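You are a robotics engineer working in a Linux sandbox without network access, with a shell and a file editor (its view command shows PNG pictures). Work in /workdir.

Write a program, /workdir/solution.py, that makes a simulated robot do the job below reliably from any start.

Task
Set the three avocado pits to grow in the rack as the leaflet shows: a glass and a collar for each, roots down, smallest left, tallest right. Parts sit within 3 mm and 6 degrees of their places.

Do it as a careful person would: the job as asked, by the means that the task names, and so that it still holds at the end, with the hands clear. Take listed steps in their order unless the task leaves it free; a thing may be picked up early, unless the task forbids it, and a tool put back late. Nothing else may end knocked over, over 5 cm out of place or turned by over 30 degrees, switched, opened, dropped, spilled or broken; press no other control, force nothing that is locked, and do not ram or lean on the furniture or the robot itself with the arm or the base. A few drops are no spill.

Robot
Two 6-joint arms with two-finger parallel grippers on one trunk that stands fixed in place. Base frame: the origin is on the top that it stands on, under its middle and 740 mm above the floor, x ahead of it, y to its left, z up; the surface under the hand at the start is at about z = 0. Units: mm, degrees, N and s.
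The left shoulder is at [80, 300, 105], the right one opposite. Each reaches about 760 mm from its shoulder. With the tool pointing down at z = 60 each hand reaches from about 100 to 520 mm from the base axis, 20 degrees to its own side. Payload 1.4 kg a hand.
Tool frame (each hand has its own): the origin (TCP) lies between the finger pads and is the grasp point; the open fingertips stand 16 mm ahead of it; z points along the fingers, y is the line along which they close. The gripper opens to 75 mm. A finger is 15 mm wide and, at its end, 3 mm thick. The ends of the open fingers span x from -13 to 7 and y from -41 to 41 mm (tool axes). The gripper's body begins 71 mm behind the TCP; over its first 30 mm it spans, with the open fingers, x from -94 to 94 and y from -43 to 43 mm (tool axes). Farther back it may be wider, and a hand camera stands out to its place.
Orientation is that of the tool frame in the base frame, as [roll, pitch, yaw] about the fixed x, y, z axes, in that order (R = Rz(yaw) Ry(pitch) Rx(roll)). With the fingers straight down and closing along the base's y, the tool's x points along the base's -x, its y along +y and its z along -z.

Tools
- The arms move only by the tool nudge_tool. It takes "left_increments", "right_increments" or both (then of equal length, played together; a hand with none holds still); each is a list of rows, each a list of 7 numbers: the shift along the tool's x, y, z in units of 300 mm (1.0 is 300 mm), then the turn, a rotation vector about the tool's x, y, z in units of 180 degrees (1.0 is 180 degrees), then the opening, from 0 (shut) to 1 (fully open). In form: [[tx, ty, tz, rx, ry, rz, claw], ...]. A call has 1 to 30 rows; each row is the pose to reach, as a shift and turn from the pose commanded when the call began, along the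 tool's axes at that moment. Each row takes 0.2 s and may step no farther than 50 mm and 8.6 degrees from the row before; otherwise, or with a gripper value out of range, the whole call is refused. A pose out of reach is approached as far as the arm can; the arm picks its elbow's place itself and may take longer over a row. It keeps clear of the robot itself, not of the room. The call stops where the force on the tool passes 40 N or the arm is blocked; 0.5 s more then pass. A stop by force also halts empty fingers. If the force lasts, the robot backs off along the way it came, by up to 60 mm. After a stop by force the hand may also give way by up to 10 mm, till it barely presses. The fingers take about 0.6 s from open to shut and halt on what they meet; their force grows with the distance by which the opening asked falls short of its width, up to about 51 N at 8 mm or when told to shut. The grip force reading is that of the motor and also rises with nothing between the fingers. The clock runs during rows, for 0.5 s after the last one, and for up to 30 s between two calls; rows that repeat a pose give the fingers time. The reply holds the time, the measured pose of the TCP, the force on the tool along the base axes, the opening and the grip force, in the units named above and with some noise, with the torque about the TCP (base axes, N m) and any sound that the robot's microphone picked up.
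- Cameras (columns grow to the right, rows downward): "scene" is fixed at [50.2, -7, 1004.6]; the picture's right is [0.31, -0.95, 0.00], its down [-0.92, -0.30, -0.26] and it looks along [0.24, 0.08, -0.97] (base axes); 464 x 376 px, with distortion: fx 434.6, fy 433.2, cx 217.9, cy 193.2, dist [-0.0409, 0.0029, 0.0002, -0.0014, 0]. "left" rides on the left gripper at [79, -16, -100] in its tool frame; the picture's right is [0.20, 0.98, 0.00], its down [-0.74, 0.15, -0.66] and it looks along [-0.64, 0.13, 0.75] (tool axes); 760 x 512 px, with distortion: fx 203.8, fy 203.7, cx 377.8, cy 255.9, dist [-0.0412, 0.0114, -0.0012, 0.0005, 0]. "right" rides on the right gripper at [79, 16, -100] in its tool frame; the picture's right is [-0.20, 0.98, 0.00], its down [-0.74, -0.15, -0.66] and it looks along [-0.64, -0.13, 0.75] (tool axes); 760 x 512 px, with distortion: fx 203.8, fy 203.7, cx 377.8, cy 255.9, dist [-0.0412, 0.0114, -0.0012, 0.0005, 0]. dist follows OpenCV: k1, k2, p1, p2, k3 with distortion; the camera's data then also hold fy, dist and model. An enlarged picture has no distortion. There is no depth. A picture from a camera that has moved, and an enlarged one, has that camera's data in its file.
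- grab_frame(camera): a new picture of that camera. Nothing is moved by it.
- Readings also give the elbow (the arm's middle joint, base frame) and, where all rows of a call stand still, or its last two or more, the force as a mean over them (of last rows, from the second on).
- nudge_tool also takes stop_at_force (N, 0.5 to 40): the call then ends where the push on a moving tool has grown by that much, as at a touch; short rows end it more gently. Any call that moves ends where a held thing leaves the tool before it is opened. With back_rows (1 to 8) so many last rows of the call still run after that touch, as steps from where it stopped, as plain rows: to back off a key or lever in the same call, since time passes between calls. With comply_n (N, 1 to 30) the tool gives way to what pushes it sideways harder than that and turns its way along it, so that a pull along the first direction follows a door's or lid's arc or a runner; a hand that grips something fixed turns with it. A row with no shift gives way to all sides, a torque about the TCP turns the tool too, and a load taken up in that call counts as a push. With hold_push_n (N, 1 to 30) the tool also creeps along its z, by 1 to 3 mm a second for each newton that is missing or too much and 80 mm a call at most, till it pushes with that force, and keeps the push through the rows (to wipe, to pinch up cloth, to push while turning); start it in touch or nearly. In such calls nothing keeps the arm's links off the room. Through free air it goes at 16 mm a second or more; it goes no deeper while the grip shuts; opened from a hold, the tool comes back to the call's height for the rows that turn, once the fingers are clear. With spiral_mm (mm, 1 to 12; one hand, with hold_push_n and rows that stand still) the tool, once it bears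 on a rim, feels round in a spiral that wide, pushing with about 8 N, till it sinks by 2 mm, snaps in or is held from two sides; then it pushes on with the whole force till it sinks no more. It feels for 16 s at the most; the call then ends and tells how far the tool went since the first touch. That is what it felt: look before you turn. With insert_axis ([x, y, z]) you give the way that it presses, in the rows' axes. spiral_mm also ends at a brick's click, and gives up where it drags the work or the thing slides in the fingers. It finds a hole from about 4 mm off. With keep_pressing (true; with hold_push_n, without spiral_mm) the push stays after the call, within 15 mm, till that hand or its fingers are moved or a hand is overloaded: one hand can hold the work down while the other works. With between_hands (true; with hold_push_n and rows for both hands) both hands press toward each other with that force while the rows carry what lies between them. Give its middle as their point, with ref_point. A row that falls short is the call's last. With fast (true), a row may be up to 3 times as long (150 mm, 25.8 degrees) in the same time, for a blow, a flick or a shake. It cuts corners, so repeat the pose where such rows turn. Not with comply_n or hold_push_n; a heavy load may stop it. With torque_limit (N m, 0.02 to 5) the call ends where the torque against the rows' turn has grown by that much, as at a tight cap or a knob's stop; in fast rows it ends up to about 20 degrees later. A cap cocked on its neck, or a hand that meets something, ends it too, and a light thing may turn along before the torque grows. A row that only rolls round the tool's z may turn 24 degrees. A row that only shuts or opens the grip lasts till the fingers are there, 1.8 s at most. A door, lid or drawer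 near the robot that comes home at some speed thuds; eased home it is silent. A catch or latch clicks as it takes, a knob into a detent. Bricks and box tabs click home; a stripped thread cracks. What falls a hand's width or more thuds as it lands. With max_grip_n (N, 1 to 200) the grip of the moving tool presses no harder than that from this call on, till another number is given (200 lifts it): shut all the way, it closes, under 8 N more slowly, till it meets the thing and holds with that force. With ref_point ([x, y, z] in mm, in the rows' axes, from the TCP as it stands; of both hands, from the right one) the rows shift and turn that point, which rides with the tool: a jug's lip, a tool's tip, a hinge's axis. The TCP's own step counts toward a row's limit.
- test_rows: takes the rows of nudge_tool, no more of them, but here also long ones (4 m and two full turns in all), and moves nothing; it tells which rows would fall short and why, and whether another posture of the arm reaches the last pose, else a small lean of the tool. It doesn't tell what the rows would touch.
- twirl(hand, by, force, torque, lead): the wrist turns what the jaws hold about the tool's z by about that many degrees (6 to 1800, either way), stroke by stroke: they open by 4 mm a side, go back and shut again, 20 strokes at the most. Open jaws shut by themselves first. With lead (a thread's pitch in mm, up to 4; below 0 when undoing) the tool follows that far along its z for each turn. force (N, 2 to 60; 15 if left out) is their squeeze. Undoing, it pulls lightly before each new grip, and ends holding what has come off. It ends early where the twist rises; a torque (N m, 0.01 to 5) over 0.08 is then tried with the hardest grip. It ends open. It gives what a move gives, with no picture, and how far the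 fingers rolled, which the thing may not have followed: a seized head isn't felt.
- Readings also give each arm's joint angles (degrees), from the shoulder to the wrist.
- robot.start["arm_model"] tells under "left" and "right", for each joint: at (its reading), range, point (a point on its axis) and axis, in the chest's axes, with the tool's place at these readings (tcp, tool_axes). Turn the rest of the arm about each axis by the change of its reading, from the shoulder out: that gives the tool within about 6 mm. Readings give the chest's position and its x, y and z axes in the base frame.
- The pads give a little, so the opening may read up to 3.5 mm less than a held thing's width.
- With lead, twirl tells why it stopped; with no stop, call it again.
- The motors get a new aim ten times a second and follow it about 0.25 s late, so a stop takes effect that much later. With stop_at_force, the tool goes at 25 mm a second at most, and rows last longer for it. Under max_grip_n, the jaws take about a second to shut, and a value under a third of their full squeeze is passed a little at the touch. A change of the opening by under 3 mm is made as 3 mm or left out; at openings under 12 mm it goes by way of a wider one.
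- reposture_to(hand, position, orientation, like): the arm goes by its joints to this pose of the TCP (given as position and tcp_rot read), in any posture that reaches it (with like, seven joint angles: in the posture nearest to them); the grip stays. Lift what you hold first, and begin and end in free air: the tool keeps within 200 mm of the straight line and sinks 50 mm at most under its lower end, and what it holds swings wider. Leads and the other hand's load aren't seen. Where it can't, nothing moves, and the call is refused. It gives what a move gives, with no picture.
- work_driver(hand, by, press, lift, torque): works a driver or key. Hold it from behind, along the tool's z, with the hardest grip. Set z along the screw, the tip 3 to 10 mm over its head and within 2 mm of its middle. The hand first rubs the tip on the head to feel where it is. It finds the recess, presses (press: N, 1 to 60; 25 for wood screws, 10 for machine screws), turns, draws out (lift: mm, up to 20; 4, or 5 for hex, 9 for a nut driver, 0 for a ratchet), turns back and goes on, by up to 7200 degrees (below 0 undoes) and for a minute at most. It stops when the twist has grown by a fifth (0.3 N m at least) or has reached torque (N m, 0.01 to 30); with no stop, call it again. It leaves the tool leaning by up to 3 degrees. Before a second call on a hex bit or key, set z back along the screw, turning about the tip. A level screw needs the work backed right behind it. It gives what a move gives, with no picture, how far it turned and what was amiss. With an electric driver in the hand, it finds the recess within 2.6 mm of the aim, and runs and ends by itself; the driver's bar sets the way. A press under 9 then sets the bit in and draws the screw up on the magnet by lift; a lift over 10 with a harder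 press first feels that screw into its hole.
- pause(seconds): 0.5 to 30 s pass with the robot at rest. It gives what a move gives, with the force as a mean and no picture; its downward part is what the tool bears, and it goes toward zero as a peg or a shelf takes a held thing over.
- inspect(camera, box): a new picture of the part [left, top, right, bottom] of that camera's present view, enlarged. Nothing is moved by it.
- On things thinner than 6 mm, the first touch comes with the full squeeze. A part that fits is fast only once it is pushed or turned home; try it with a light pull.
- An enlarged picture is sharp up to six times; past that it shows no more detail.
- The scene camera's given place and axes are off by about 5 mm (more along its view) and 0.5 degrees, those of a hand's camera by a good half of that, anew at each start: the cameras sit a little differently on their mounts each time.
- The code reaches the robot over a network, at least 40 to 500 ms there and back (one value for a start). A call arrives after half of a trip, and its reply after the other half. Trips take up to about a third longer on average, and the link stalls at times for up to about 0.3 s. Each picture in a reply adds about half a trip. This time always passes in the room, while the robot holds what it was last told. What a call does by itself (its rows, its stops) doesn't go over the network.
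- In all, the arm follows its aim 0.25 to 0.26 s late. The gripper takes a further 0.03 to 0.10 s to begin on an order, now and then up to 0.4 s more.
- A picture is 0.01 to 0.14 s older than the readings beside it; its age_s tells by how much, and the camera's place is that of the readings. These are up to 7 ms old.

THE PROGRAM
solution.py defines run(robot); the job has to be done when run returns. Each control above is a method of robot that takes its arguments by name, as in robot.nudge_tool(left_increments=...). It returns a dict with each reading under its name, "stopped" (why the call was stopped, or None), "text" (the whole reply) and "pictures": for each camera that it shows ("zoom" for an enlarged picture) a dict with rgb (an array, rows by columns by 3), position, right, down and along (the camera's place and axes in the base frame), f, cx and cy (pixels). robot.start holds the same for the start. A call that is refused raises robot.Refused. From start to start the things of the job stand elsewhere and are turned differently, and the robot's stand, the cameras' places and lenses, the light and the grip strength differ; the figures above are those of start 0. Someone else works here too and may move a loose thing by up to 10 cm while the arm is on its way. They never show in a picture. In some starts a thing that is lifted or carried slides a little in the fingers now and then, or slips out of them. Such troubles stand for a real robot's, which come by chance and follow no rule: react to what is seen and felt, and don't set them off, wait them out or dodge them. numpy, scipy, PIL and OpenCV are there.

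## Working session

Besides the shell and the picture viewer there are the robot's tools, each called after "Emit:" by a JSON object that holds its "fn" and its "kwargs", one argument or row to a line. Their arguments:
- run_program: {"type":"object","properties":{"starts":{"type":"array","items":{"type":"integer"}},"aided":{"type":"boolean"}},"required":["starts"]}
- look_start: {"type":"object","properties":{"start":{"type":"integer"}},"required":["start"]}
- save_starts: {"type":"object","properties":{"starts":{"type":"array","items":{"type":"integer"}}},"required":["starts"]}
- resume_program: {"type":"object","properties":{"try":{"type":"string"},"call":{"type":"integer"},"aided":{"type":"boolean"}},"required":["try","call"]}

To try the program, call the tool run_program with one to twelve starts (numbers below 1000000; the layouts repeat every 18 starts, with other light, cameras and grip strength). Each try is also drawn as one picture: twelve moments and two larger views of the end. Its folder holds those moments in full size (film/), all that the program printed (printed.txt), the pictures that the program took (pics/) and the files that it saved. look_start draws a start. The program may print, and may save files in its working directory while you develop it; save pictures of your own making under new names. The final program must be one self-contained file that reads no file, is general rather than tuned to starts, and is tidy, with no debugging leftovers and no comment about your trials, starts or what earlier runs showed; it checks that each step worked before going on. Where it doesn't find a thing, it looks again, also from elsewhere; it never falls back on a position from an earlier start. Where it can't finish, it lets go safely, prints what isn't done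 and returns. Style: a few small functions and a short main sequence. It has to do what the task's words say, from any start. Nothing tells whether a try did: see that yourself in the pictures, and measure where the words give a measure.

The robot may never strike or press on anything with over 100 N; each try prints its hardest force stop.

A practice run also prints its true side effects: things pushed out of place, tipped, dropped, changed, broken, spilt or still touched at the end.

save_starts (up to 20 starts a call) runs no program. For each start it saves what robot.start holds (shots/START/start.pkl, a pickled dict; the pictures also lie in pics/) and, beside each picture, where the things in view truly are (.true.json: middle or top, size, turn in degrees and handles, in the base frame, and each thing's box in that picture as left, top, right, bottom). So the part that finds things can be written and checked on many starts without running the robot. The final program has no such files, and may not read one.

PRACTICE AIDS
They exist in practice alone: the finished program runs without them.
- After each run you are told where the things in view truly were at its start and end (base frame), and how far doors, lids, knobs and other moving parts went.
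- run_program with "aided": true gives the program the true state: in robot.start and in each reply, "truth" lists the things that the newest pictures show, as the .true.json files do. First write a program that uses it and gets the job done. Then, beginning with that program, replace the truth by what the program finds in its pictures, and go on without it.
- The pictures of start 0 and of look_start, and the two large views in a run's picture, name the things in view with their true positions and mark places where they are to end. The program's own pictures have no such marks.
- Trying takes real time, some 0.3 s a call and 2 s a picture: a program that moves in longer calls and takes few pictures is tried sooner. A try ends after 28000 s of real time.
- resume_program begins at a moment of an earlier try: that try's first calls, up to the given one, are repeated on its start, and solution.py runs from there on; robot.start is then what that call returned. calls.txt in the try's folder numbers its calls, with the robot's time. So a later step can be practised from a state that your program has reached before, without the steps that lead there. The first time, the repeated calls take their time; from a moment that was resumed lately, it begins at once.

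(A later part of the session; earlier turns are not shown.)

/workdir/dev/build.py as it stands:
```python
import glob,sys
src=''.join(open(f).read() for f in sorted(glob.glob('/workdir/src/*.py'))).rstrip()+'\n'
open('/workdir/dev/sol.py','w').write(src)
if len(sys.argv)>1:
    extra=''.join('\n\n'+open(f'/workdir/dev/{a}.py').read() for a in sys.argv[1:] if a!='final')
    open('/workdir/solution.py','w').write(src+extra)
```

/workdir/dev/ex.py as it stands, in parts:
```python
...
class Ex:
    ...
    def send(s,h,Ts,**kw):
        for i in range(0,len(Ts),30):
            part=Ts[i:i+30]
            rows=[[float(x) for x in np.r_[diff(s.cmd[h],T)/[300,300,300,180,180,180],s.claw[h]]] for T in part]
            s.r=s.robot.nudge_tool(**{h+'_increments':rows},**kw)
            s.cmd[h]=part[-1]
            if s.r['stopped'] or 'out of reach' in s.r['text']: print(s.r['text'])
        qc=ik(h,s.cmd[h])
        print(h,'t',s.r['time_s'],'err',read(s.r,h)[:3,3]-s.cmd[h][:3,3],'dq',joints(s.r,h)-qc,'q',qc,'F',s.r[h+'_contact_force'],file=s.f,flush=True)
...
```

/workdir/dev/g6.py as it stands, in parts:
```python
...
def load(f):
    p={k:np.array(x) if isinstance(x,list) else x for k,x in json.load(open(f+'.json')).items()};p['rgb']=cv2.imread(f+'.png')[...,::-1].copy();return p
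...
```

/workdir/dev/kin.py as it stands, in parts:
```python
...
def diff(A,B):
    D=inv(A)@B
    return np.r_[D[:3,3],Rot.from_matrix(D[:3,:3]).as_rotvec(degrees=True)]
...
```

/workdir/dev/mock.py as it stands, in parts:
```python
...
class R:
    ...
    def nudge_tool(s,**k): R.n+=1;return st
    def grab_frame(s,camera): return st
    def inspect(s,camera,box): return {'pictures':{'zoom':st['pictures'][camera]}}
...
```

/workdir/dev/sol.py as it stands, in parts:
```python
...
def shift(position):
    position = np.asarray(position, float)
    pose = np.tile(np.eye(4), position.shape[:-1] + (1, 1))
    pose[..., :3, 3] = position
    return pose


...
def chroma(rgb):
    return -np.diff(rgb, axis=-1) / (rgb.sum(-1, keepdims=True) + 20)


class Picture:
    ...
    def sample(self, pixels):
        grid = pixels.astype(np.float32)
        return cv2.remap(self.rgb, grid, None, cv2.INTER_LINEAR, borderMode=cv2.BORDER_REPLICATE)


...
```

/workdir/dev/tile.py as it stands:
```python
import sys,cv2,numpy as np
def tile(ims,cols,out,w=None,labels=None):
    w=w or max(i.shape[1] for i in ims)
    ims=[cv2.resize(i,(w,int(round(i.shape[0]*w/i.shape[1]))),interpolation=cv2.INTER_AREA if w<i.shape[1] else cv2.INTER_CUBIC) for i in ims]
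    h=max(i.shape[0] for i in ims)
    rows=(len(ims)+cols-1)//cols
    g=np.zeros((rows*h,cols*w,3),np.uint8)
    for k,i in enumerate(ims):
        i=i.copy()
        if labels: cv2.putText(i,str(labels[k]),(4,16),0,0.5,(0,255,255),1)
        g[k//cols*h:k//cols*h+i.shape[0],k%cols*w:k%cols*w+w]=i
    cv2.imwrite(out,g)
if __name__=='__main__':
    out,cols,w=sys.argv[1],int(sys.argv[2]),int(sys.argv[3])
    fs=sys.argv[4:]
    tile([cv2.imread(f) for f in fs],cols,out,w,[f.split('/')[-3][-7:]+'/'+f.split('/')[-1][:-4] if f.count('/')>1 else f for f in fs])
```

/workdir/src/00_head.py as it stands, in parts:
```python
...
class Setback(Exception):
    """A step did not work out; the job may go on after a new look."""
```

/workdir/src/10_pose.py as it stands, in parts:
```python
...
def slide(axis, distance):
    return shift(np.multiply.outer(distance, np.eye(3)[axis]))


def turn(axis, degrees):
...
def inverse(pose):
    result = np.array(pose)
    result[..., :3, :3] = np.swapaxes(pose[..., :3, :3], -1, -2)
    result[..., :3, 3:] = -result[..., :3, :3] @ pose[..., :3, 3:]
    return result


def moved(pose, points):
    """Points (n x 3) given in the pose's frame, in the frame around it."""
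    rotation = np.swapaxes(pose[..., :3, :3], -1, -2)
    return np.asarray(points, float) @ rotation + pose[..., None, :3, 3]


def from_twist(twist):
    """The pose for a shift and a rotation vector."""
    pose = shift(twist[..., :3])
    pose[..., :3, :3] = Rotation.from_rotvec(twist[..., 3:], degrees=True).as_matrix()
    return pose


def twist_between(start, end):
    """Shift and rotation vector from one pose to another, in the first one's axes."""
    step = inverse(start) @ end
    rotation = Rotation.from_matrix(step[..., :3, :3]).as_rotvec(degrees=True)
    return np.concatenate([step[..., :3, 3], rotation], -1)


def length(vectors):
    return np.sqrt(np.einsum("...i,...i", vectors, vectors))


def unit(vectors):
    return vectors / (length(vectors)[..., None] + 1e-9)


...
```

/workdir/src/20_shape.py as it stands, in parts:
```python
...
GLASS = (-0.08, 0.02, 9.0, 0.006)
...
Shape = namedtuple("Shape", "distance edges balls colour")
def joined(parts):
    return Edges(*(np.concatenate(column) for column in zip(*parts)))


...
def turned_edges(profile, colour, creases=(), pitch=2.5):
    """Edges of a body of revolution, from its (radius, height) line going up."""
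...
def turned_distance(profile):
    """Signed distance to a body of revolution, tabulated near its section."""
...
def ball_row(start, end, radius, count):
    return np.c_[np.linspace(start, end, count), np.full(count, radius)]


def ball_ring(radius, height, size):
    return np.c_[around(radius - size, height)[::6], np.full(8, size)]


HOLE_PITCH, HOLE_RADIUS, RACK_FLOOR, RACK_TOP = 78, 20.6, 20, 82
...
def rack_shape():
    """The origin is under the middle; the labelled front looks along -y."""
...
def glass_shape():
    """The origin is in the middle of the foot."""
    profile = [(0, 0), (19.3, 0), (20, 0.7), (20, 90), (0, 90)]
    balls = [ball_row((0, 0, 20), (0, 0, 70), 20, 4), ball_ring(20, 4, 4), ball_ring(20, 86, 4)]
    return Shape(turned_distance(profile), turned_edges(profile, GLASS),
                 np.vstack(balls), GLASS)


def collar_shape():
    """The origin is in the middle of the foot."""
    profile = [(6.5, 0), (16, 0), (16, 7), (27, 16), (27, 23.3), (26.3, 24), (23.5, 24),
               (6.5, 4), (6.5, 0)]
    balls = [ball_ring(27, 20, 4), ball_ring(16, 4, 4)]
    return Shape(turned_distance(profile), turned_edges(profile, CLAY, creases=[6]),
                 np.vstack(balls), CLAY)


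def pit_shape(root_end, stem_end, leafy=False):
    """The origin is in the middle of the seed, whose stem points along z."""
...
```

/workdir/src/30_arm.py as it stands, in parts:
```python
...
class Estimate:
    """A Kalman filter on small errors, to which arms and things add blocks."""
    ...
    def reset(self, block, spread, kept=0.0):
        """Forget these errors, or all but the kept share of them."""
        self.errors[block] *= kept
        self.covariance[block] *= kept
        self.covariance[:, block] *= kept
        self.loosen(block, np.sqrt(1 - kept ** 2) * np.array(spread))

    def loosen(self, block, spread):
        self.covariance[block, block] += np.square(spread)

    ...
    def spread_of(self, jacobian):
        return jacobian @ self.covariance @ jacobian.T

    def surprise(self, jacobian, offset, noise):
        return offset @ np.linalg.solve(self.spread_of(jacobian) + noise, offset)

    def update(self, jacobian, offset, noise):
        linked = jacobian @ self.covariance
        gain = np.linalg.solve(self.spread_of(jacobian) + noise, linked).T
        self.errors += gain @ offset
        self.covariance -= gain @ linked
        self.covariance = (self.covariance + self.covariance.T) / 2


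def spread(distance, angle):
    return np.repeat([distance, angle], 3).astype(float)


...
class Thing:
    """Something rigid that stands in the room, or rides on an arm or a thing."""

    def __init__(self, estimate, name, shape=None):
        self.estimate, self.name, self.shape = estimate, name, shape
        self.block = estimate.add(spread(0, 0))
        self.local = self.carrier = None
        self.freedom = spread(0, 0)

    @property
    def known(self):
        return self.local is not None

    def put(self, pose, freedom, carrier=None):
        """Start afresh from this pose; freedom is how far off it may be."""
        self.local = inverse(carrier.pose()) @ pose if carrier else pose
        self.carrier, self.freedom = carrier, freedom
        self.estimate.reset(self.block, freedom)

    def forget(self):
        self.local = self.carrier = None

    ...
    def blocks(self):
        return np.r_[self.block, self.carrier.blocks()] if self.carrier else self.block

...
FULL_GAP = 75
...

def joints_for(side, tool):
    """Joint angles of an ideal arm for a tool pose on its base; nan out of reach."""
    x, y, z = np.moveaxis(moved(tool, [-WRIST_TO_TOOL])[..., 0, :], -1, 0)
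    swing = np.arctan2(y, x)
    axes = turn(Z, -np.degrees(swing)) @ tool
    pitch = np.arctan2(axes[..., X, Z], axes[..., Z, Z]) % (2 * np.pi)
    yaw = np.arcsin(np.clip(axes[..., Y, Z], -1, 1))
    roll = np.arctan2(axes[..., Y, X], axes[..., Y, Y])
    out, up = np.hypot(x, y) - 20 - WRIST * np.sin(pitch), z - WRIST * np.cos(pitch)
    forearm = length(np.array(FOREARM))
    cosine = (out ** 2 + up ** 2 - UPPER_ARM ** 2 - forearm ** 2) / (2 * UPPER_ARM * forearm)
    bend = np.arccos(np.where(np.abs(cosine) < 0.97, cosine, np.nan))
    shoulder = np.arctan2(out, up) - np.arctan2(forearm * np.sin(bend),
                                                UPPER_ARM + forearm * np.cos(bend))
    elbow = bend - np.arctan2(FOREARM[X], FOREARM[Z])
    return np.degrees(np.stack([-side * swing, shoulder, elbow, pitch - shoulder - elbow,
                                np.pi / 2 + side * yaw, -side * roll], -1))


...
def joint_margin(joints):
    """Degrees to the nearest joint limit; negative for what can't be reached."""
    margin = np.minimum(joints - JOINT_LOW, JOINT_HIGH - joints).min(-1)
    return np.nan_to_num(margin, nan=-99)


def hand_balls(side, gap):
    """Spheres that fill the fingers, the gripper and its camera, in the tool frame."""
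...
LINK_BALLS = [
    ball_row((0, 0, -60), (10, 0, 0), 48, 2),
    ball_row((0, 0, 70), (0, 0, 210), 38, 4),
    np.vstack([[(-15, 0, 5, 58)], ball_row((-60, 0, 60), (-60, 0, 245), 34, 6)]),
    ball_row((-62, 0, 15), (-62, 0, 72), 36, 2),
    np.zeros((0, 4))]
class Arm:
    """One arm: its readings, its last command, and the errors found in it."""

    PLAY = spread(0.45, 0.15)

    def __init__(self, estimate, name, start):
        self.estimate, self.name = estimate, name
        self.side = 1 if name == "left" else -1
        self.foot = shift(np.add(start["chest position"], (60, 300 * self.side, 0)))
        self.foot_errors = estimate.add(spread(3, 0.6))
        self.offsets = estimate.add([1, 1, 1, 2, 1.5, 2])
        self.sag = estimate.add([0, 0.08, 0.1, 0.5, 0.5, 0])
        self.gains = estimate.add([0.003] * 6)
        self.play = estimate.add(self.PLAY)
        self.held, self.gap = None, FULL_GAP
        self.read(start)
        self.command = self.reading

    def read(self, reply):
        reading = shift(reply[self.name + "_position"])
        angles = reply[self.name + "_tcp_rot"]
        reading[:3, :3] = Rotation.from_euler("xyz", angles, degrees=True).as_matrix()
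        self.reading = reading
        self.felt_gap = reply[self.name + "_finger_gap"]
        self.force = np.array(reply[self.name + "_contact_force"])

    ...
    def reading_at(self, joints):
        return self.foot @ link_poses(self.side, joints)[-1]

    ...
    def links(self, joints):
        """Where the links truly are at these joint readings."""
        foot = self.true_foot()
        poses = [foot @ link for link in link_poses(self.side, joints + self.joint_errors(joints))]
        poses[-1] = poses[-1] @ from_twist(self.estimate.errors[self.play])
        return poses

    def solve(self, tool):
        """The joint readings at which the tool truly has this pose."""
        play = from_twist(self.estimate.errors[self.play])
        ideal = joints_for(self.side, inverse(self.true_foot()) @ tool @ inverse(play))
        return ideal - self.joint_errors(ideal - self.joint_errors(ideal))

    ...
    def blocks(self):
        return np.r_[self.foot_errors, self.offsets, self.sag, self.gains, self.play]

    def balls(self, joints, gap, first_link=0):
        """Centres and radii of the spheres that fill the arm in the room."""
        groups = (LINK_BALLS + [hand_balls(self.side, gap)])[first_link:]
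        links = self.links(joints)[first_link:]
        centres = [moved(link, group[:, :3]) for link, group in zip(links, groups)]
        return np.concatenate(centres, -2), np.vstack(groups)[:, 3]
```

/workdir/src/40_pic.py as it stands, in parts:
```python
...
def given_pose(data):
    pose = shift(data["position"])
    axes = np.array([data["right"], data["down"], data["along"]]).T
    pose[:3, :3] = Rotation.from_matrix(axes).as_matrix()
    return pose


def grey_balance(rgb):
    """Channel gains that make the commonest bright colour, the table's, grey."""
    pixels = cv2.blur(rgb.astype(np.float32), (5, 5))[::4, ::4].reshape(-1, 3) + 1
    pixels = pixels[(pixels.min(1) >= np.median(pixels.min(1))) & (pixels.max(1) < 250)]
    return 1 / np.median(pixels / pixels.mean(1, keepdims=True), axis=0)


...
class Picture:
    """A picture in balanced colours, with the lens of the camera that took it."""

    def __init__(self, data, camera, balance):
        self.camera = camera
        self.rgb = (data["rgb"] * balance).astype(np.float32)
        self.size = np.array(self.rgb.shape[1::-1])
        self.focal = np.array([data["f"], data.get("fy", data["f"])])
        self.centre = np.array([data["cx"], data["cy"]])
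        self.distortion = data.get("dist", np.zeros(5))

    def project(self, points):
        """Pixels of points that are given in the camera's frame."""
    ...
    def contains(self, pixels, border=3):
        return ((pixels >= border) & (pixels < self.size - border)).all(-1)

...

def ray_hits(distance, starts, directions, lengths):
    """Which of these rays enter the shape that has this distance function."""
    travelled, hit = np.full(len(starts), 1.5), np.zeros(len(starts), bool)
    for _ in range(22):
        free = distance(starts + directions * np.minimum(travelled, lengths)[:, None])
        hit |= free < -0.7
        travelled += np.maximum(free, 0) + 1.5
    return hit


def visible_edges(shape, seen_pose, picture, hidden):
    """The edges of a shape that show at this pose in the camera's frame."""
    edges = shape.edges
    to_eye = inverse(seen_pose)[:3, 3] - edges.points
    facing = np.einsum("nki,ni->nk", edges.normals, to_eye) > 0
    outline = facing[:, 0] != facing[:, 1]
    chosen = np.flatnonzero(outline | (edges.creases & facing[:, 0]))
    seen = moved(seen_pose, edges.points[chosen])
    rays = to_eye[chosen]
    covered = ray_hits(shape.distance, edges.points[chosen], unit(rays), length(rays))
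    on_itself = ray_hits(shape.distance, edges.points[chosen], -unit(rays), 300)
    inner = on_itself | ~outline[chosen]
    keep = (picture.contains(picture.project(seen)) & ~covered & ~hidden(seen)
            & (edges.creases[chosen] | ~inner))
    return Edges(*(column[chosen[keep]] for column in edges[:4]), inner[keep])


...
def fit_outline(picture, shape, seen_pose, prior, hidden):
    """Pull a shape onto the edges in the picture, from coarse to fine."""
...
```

View /workdir/view/a.png

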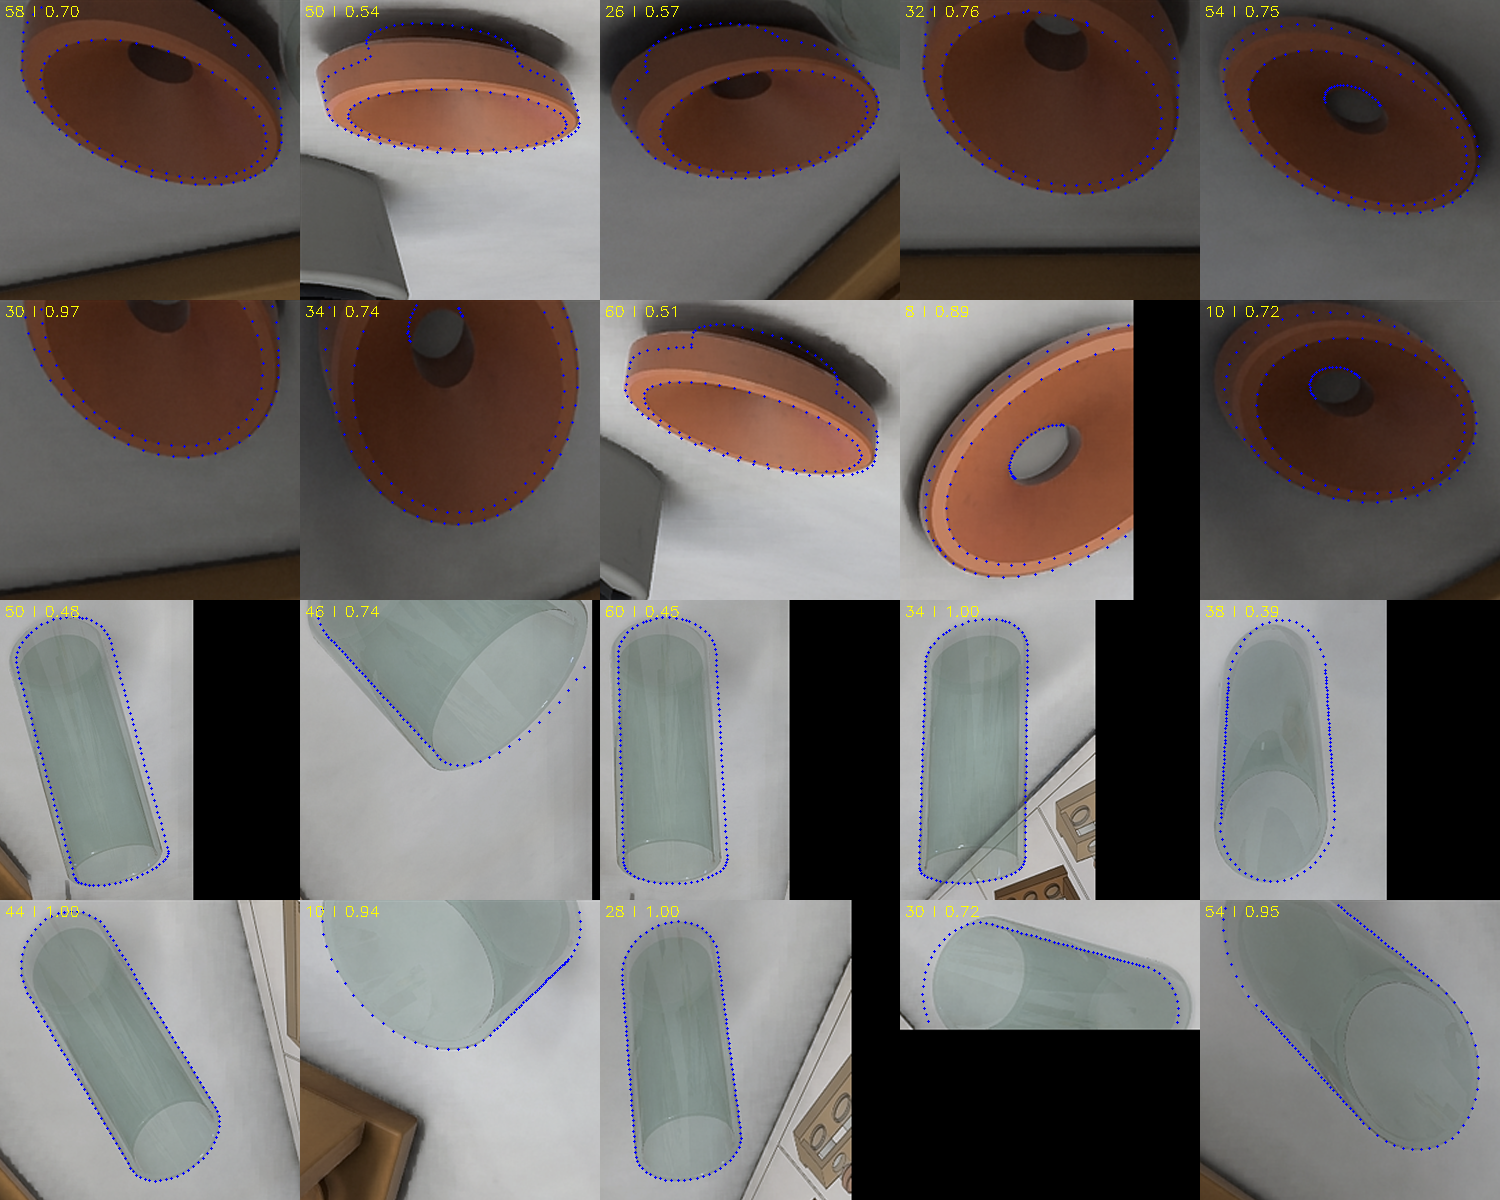

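```bash
cd /workdir && python3 - <<'E'
import re
p='src/20_shape.py';s=open(p).read()
s=s.replace('''    balls = [ball_row((0, 0, 20), (0, 0, 70), 20, 4), ball_ring(20, 4, 4), ball_ring(20, 86, 4)]
    return Shape(turned_distance(profile), turned_edges(profile, GLASS),
                 np.vstack(balls), GLASS)''','''    edges = [turned_edges(profile, GLASS), turned_edges([(17.3, 7), (17.3, 80)], GLASS)]
    balls = [ball_row((0, 0, 20), (0, 0, 70), 20, 4), ball_ring(20, 4, 4), ball_ring(20, 86, 4)]
    return Shape(turned_distance(profile), joined(edges), np.vstack(balls), GLASS)''')
s=s.replace('''[(6.5, 0), (16, 0), (16, 7), (27, 16), (27, 23.3), (26.3, 24), (23.5, 24),
               (6.5, 4), (6.5, 0)]''','''[(6.5, 0), (15, 0), (16.5, 10), (26, 10), (27, 11), (27, 23), (26, 24), (24, 24),
               (6.5, 8), (6.5, 0)]''').replace('creases=[6]','creases=[7]')
open(p,'w').write(s)

p='src/40_pic.py';s=open(p).read()
s=s.replace('''    covered = ray_hits(shape.distance, edges.points[chosen], unit(rays), length(rays))
    on_itself = ray_hits(shape.distance, edges.points[chosen], -unit(rays), 300)
''','''    opaque = shape.colour != GLASS
    covered = opaque and ray_hits(shape.distance, edges.points[chosen], unit(rays), length(rays))
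    on_itself = opaque and ray_hits(shape.distance, edges.points[chosen], -unit(rays), 300)
''').replace("& ~covered & ~hidden(seen)","& ~(covered | hidden(seen))")
s=s.replace('''    def __init__(self, data, camera, balance):
        self.camera = camera
        self.rgb = (data["rgb"] * balance).astype(np.float32)''','''    def __init__(self, data, camera):
        self.camera, self.pose = camera, camera.pose()
        self.rgb = (data["rgb"] * camera.balance).astype(np.float32)''')
s=s.replace('''def ray_hits(''','''class Camera(Thing):
    """A camera that sits a little off its given place, in the room or on an arm."""

    def __init__(self, estimate, name, start, arm=None):
        super().__init__(estimate, name)
        data = start["pictures"][name]
        self.put(given_pose(data), spread(2.5, 0.3) if arm else spread(6, 0.5), arm)
        self.balance = grey_balance(data["rgb"])
        self.view = Picture(data, self)


def ray_hits(''')
open(p,'w').write(s)

p='src/30_arm.py';s=open(p).read()
s=s.replace('''    def update(self, jacobian, offset, noise):
        linked = jacobian @ self.covariance
        gain = np.linalg.solve(self.spread_of(jacobian) + noise, linked).T
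        self.errors += gain @ offset
''','''    def update(self, pose_function, block, measured, noise):
        """Take in a measurement of the pose that the function gives."""
        before = self.errors
        for _ in range(2):
            jacobian = self.jacobian(pose_function, block)
            offset = twist_between(pose_function(), measured) + jacobian @ (self.errors - before)
            linked = jacobian @ self.covariance
            gain = np.linalg.solve(self.spread_of(jacobian) + noise, linked).T
            self.errors = before + gain @ offset
''')
s=s.replace('''One arm: its readings, its last command, and the errors found in it.''','''One arm: its readings, and the errors found in them.''')
s=s.replace('''        self.read(start)
        self.command = self.reading
''','''        self.joints = np.zeros(6)
        self.read(start)
        self.camera = Camera(estimate, name, start, self)
''')
s=s.replace('''        self.reading = reading
''','''        joints = joints_for(self.side, inverse(self.foot) @ reading, stretch=1)
        self.estimate.reset(self.play, self.PLAY, np.exp(-length(joints - self.joints) / 40))
        self.reading, self.joints = reading, joints
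''')
s=s.replace('''    @property
    def joints(self):
        return joints_for(self.side, inverse(self.foot) @ self.reading)

''','')
s=s.replace('def joints_for(side, tool):','def joints_for(side, tool, stretch=0.93):').replace('np.abs(cosine) < 0.97','np.abs(cosine) < stretch')
s=s[:s.index('    def balls(self, joints, gap')]+'''    def balls(self, joints, gap):
        """Centres and radii of the spheres that fill the arm in the room."""
        groups = LINK_BALLS + [hand_balls(self.side, gap)]
        centres = [moved(link, group[:, :3]) for link, group in zip(self.links(joints), groups)]
        return np.concatenate(centres, -2), np.vstack(groups)[:, 3]


'''
open(p,'w').write(s)
E
cat > src/50_cell.py <<'E'
# --------------------------------------------------------------------- the cell

# grips: tool poses in the part's frame. width: the gap when it is held. seat: the
# height of its place in the rack. depth: how far it goes in from where it enters.
Kind = namedtuple("Kind", "name shape grips width force seat depth")


def grips_at(height, leans, short=0):
    return slide(Z, height) @ turn(Y, 180 - np.array(leans)) @ slide(Z, -short)


def pit_kind(name, root_end, stem_end, leafy=False):
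    grips = np.concatenate([grips_at(-2, [60, 67, 75, 82, 90], 5),
                            grips_at(-3, [-55, -50, -45], 7)])
    return Kind(name, pit_shape(root_end, stem_end, leafy), grips, 35, 15, 133, -9 - root_end)


def kinds_in_order():
    """The kind of part for each step of the leaflet."""
    glass = Kind("glass", glass_shape(), grips_at(85, range(0, 81, 10)), 40, 30, RACK_FLOOR, 62)
    collar = Kind("collar", collar_shape(), grips_at(18, range(0, 41, 8), 4), 54, 30, 100, 10)
    return [glass] * 3 + [collar] * 3 + [
        pit_kind("split pit", -47.5, 22.3), pit_kind("budding pit", -63.5, 44.3),
        pit_kind("leafy pit", -82.5, 74, leafy=True)]


class Part(Thing):
    def __init__(self, estimate, kind):
        super().__init__(estimate, kind.name, kind.shape)
        self.kind = kind


class Cell:
    """The robot, and all that is known about the things around it."""

    def __init__(self, robot):
        self.robot, self.estimate = robot, Estimate()
        self.random = np.random.default_rng(0)
        self.arms = [Arm(self.estimate, name, robot.start) for name in ("left", "right")]
        self.scene = Camera(self.estimate, "scene", robot.start)
        self.rack = Thing(self.estimate, "rack", rack_shape())
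        self.leaflet = Thing(self.estimate, "leaflet", leaflet_shape())
        self.parts = [Part(self.estimate, kind) for kind in kinds_in_order()]

    def other(self, arm):
        return self.arms[arm is self.arms[0]]

    def things(self, but=None):
        return [thing for thing in [self.rack, self.leaflet] + self.parts
                if thing.known and thing is not but]


# ----------------------------------------------------------------- keeping clear

CLUTTER_HEIGHT, BARE_AROUND, TRAVEL_ROOM = 50, 90, 25


def room_around(cell, points, but=None):
    """Distance from each point to the table, the trunk or a thing.

    Away from the known things, the table is taken to be covered with low clutter.
    """
    trunk = length(points[..., :2]) - np.where(points[..., Z] < 130, 55, 30)
    room, aside = np.minimum(points[..., Z], trunk), np.inf
    for thing in cell.things():
        distance = thing.distance(points)
        if thing is not but:
            room = np.minimum(room, distance)
        if thing is not cell.leaflet:
            aside = np.minimum(aside, distance)
    return np.minimum(room, np.maximum(points[..., Z] - CLUTTER_HEIGHT, BARE_AROUND - aside))


def ball_distance(points, centres, radii):
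    squares = (length(points)[..., None] ** 2 + length(centres)[..., None, :] ** 2
               - 2 * points @ np.swapaxes(centres, -1, -2))
    return (np.sqrt(np.abs(squares)) - radii).min(-1)


def clearances(cell, arm, joints, gap, but=None, alone=False):
    """Room around each sphere of the arm and its load, at these joint readings."""
    centres, radii = arm.balls(joints, gap)
    upper, hand = len(np.vstack(LINK_BALLS[:2])), len(np.vstack(LINK_BALLS))
    if arm.held:
        pose = arm.links(joints)[-1] @ inverse(arm.pose()) @ arm.held.pose()
        centres = np.concatenate([centres, moved(pose, arm.held.shape.balls[:, :3])], -2)
        radii = np.r_[radii, arm.held.shape.balls[:, 3]]
    room = room_around(cell, centres, but or arm.held)
    own = ball_distance(centres[..., hand:, :], centres[..., :upper, :], radii[:upper])
    room[..., hand:] = np.minimum(room[..., hand:], own)
    if not alone:
        other = cell.other(arm)
        room = np.minimum(room, ball_distance(centres, *other.balls(other.joints, FULL_GAP)) - 15)
    return (room - radii)[..., len(LINK_BALLS[0]):]


def subdivided(corners, count):
    return np.vstack([corners[0]] + [np.linspace(start, end, count + 1)[1:]
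                                     for start, end in zip(corners, corners[1:])])


def is_clear(cell, arm, corners):
    """Whether a path keeps its distance, or gains it where its ends have less."""
    joints = subdivided(corners, 12)
    if joint_margin(joints).min() < min(2, joint_margin(joints[0])):
        return False
    room = clearances(cell, arm, joints, arm.felt_gap)
    way = np.r_[0, np.cumsum(length(np.diff(joints, axis=0)))][:, None]
    wanted = np.minimum(room[0] + way / 2, room[-1] + (way[-1] - way) / 2) - 3
    return np.all(room >= np.minimum(wanted, TRAVEL_ROOM))


def route(cell, arm, goal):
    """Corners of a free path to these joint readings: straight, or bent at random."""
    straight = arm.joints + np.outer([0, 0.15, 0.85, 1], goal - arm.joints)
    for size in np.linspace(0, 45, 400):
        bends = size * (cell.random.normal(size=6) + 0.4 * cell.random.normal(size=(2, 6)))
        corners = straight + np.pad(bends * (0.5, 1, 1, 1, 0.7, 0.5), ((1, 1), (0, 0)))
        if is_clear(cell, arm, corners):
            return corners
    raise Setback(f"no free path for the {arm.name} arm")


# ----------------------------------------------------------------------- moving

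def send(cell, arm, readings, **options):
    """Move through these tool readings in one call; tells why it stopped early."""
    twists = twist_between(arm.reading, np.array(readings)) / spread(300, 180)
    rows = np.c_[twists, np.full(len(twists), arm.gap / FULL_GAP)].tolist()
    reply = cell.robot.nudge_tool(**{arm.name + "_increments": rows}, **options)
    arm.read(reply)
    return reply["stopped"]


def follow(cell, arm, corners, pace):
    """Move along a path in joint space at about this many mm a row."""
    joints = subdivided(corners, 200)
    readings = arm.reading_at(joints)
    steps = twist_between(readings[:-1], readings[1:])
    rows = np.r_[0, np.cumsum(np.maximum(length(steps[:, :3]) / pace, length(steps[:, 3:]) / 6))]
    marks = np.linspace(0, rows[-1], int(rows[-1]) + 2)[1:]
    chosen = np.r_[np.searchsorted(rows, marks), -1]
    for part in np.array_split(chosen, len(chosen) // 30 + 1):
        stopped = send(cell, arm, readings[part])
        if stopped or length(twist_between(arm.reading, readings[part[-1]])) > 25:
            raise Setback(f"the {arm.name} arm fell short: {stopped}")


def glide(cell, arm, tool, pace=15):
    """Move the tool straight to this pose."""
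    start = arm.pose()
    line = start @ from_twist(np.outer(np.linspace(0, 1, 6), twist_between(start, tool)))
    joints = arm.solve(line[1:])
    if joint_margin(joints).min() < -1:
        raise Setback(f"a pose is out of the {arm.name} arm's reach")
    follow(cell, arm, np.vstack([arm.joints, joints]), pace)


def settle(cell, arm, tool, tolerance, point=(0, 0, 0)):
    """Glide until a point that rides on the tool is this near to where it belongs."""
    for _ in range(8):
        if length(moved(arm.pose(), [point]) - moved(tool, [point]))[0] < tolerance:
            return
        glide(cell, arm, tool)


def travel(cell, arm, joints):
    follow(cell, arm, route(cell, arm, joints), 30)


def set_fingers(cell, arm, gap, **options):
    arm.gap = gap
    send(cell, arm, [arm.reading] * 5, **options)


E
cat > src/60_look.py <<'E'
# ---------------------------------------------------------------------- looking

def hidden_from(cell, eye, points, but=None, arms=None):
    """Which points an arm or a thing keeps an eye from seeing."""
    rays, hidden = eye - points, np.zeros(len(points), bool)
    for thing in cell.things(but):
        if thing.shape.colour != GLASS or (but and but.shape.colour == GLASS):
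            hidden |= ray_hits(thing.shape.distance, *in_frame(thing.pose(), points, rays))
    for arm, joints in arms or [(arm, arm.joints) for arm in cell.arms]:
        centres, radii = arm.balls(joints, arm.felt_gap)
        apart = length(centres - eye)
        along = np.clip(unit(-rays) @ (centres - eye).T, 0, length(rays)[:, None])
        misses = length(eye - along[..., None] * unit(rays)[:, None] - centres)
        hidden |= ((misses < radii + 3) & (apart > radii + 25)).any(1)
    return hidden


def in_frame(pose, points, rays):
    return moved(inverse(pose), points), unit(rays) @ pose[:3, :3], length(rays)


def outline_points(thing):
    return moved(thing.pose(), thing.shape.edges.points[::7])


def wide_picture(cell, camera):
    return Picture(cell.robot.grab_frame(camera=camera.name)["pictures"][camera.name], camera)


def close_picture(cell, camera, points, margin):
    """An enlarged picture of these points with so many mm around them, if they show."""
    view, seen = camera.view, moved(inverse(camera.pose()), points)
    seen = seen[view.contains(view.project(seen))]
    if not len(seen):
        return None
    pixels = view.project(seen)
    half = np.ptp(pixels, axis=0) / 2 + margin * view.focal / np.median(seen[:, Z])
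    half = view.size * np.clip(np.max(half / view.size), 1 / 12, 1 / 2)
    middle = np.clip((pixels.min(0) + pixels.max(0)) / 2, half, view.size - half)
    box = np.rint(np.r_[middle - half, middle + half]).astype(int).tolist()
    return Picture(cell.robot.inspect(camera=camera.name, box=box)["pictures"]["zoom"], camera)


def observe(cell, picture, thing):
    """Correct the estimate by how a thing shows; tells how much of its outline was found.

    The answer is None where too little of the thing is in sight.
    """
    camera, estimate = picture.camera, cell.estimate
    block = np.union1d(camera.blocks(), thing.blocks())

    def seen_pose():
        return inverse(camera.pose()) @ thing.pose()

    def hidden(points):
        return hidden_from(cell, camera.pose()[:3, 3], moved(camera.pose(), points), thing)

    jacobian = estimate.jacobian(seen_pose, block)
    expected = 2 * estimate.spread_of(jacobian) + np.diag(spread(1, 0.5) ** 2)
    slack = jacobian[:, thing.block] * thing.freedom
    fit = fit_outline(picture, thing.shape, seen_pose(), expected, hidden)
    for size in (1, 6):
        if fit.count and fit.share < 0.85:
            prior = expected + size * slack @ slack.T
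            looser = fit_outline(picture, thing.shape, seen_pose(), prior, hidden)
            fit = looser if looser.share > fit.share + 0.08 else fit
    if fit.share >= FOUND:
        measured = seen_pose() @ from_twist(fit.offset)
        noise = fit.noise + np.diag(spread(0.15, 0.12) ** 2)
        if estimate.surprise(jacobian, fit.offset, noise) > 25:
            estimate.loosen(thing.block, thing.freedom / 2)
            if camera.carrier:
                estimate.loosen(camera.carrier.play, 2 * Arm.PLAY)
        noise *= max(1, estimate.surprise(jacobian, fit.offset, noise) / 12)
        estimate.update(seen_pose, block, measured, noise)
    return fit.share if fit.count else None


FOUND = 0.62


def look(cell, camera, things, margin=15):
    """Observe these things in one enlarged picture; tells for each whether it was seen."""
    picture = close_picture(cell, camera, np.vstack([outline_points(t) for t in things]), margin)
    shares = [picture and observe(cell, picture, thing) for thing in things]
    return [None if share is None else share >= FOUND for share in shares]


def go_and_face(cell, arm, points, eye, keep_off=()):
    """Bring an arm's camera near this eye point, with a free sight of these points.

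    keep_off lists postures of the other arm that have to stay possible.
    """
    other = cell.other(arm)
    low, high = (-70, -70, 25, -75, 30, -100), (90, 60, 160, 80, 150, 100)
    postures = np.vstack([arm.joints, cell.random.uniform(low, high, (40000, 6))])
    cameras = arm.links(postures)[-1] @ arm.camera.local
    aim = unit(moved(inverse(cameras), [points.mean(0)])[:, 0]) @ (0, -0.4, 0.92)
    costs = length(cameras[:, :3, 3] - eye) + 0.5 * length(postures - arm.joints)
    order = np.argsort(np.where(aim > 0.95, costs, np.inf))[:min(400, np.sum(aim > 0.95))]
    room = clearances(cell, arm, postures[order], arm.felt_gap).min(-1)
    centres, radii = arm.balls(postures[order], arm.felt_gap)
    for joints in keep_off:
        apart = ball_distance(centres, *other.balls(joints, FULL_GAP)) - radii
        room = np.minimum(room, apart.min(-1) - 30)
    order = order[room > 35][:30]
    if not len(order):
        raise Setback(f"no place to look from for the {arm.name} arm")
    beside = keep_off[-1] if len(keep_off) else other.joints
    for index in order:
        arms = [(arm, postures[index]), (other, beside)]
        costs[index] += 600 * hidden_from(cell, cameras[index, :3, 3], points, arms=arms).mean()
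    best = order[np.argmin(costs[order])]
    if best:
        travel(cell, arm, postures[best])


E
python3 - <<'E'
import json,pickle,numpy as np
for s in (0,3,6):
  for c in('scene','left','right'):
    for t in json.load(open(f'/workdir/shots/{s}/pics/000_{c}.true.json'))['things']:
        if not any(k in t['name'] for k in('glass','collar','pit','cup','rack')): print(s,c,t)
E
grep -n -i leaf /workdir/runs/003_start0/printed.txt | cut -c1-100 | head -3; cat dev/g6.py | head -30
```

```text
1:/workdir/runs/003_start0 ['stopped', 'text', 'time_s', 'left_position', 'left_tcp_rot', 'left_cont
39:{'stopped': None, 'text': 'left hand would fall short: row 1, 2 (row 1: joint 4 at its end (1 is 
import pickle,json
from vis0 import *
from tile import tile
np.set_printoptions(precision=1,suppress=True,linewidth=170)
O=[o for o in pickle.load(open('dev/poses.pkl','rb')) if o['s']==0]
L=pickle.load(open('runs/006_start0/log.pkl','rb'))
def unwarp(v,T,c,ax,hw,h0,h1,res):
    side=np.cross(ax,T[:3,3]-c);side/=np.linalg.norm(side)
    h,u=np.meshgrid(np.arange(h0,h1,res),np.arange(-hw,hw,res))
    im=v.sample(v.rgb[...,::-1].copy(),v.project(c+h[...,None]*ax+u[...,None]*side,T))
    for g in range(h0,h1,10):
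        x=int((g-h0)/res);im[::5,x]=(0,255,0);cv2.putText(im,str(g),(x,12),0,.4,(0,255,255))
    for g in range(-hw,hw,10): im[int((g+hw)/res),::5]=(0,255,0)
    return im
def load(f):
    p={k:np.array(x) if isinstance(x,list) else x for k,x in json.load(open(f+'.json')).items()};p['rgb']=cv2.imread(f+'.png')[...,::-1].copy();return p
Ts=pose(p=(0,0,3))@O[1]['T'];ims=[]
for f,pts in[('007',[(1268,580),(1499,693),(1714,808)]),('008',[(85,1412),(290,1363),(433,1323)]),('008',[(180,1060),(331,1098),(404,1117)])]:
    v=View(load(f'runs/003_start0/pics/{f}_zoom'));P=[]
    for u in pts:
        u=(np.array(u)%(600,491))*464/600;d=Ts[:3,:3]@np.r_[(u-v.c)/v.f,1];P.append(Ts[:3,3]+d*(17.5-Ts[2,3])/d[2])
    ax=P[2]-P[0];ax/=np.linalg.norm(ax);print(np.array(P),np.degrees(np.arctan2(ax[1],ax[0])))
    ims.append(unwarp(v,Ts,P[1],ax,30,-90,110,.11))
cv2.imwrite('view/a.png',np.vstack([i[60:-60] if k else i[:-60] for k,i in enumerate(ims)]))
```

```bash
cd /workdir && wc -l src/* && grep -c "class Camera" src/40_pic.py; grep -rn -i -o ".\{60\}leaflet.\{200\}" runs/*/printed.txt runs/*/calls.txt shots/*/pics/*.json 2>/dev/null | head -5; python3 - <<'E'
import json,glob
names={}
for f in glob.glob('/workdir/shots/*/pics/*.true.json'):
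    for t in json.load(open(f))['things']:
        if not any(k in t['name'] for k in('glass','collar','avoc','cup','rack')): names[(int(f.split('/')[3]),t['name'])]=(t['centre'],t['size'],t['yaw'],t['tilt'])
for k in sorted(names): print(k,names[k])
E
```

```text
   25 src/00_head.py
   61 src/10_pose.py
  160 src/20_shape.py
  243 src/30_arm.py
  162 src/40_pic.py
  175 src/50_cell.py
  117 src/60_look.py
  943 total
1
(2, 'pit nursery leaflet') ([591.0, 89.0, 133.0], [420.0, 193.0, 265.0], -92.0, 0)
```

```bash
cd /workdir
python3 dev/build.py && cat > dev/c2.py <<'E'
import pickle,json
from sol import *
st=pickle.load(open('shots/2/start.pkl','rb'));E=Estimate();c=Camera(E,'scene',st);pic=c.view
t=[t for t in json.load(open('shots/2/pics/000_scene.true.json'))['things'] if 'rack' in t['name']][0]
R=shift(t['centre'][:2]+[0])@turn(Z,t['yaw']);rel=inverse(c.pose())@R
f=fit_outline(pic,rack_shape(),rel,np.diag(spread(10,.6)**2),lambda p:np.zeros(len(p),bool));print(f.offset,f.share)
C=R@inverse(rel@from_twist(f.offset))
B=shift([591,89,0])@turn(Z,-92)@slide(Y,-96.5)@turn(X,-27)
u,v=np.meshgrid(np.arange(-240,240,.5),np.arange(330,-30,-.5))
im=pic.sample(pic.project(moved(inverse(C)@B,np.stack([u,0*u,v],-1))))
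ch=chroma(im);im=im[...,::-1].copy()
im[60::100,::4]=(0,255,0);im[::4,80::100]=(0,255,0)
cv2.imwrite('view/a.png',im)
E
python3 dev/c2.py
```

```text
[ 8.82359441  2.6167985  13.50041346  0.05869674 -0.17248468 -0.16184409] 1.0[ WARN:0@0.655] global loadsave.cpp:1063 imwrite_ Unsupported depth image for selected encoder is fallbacked to CV_8U.
```

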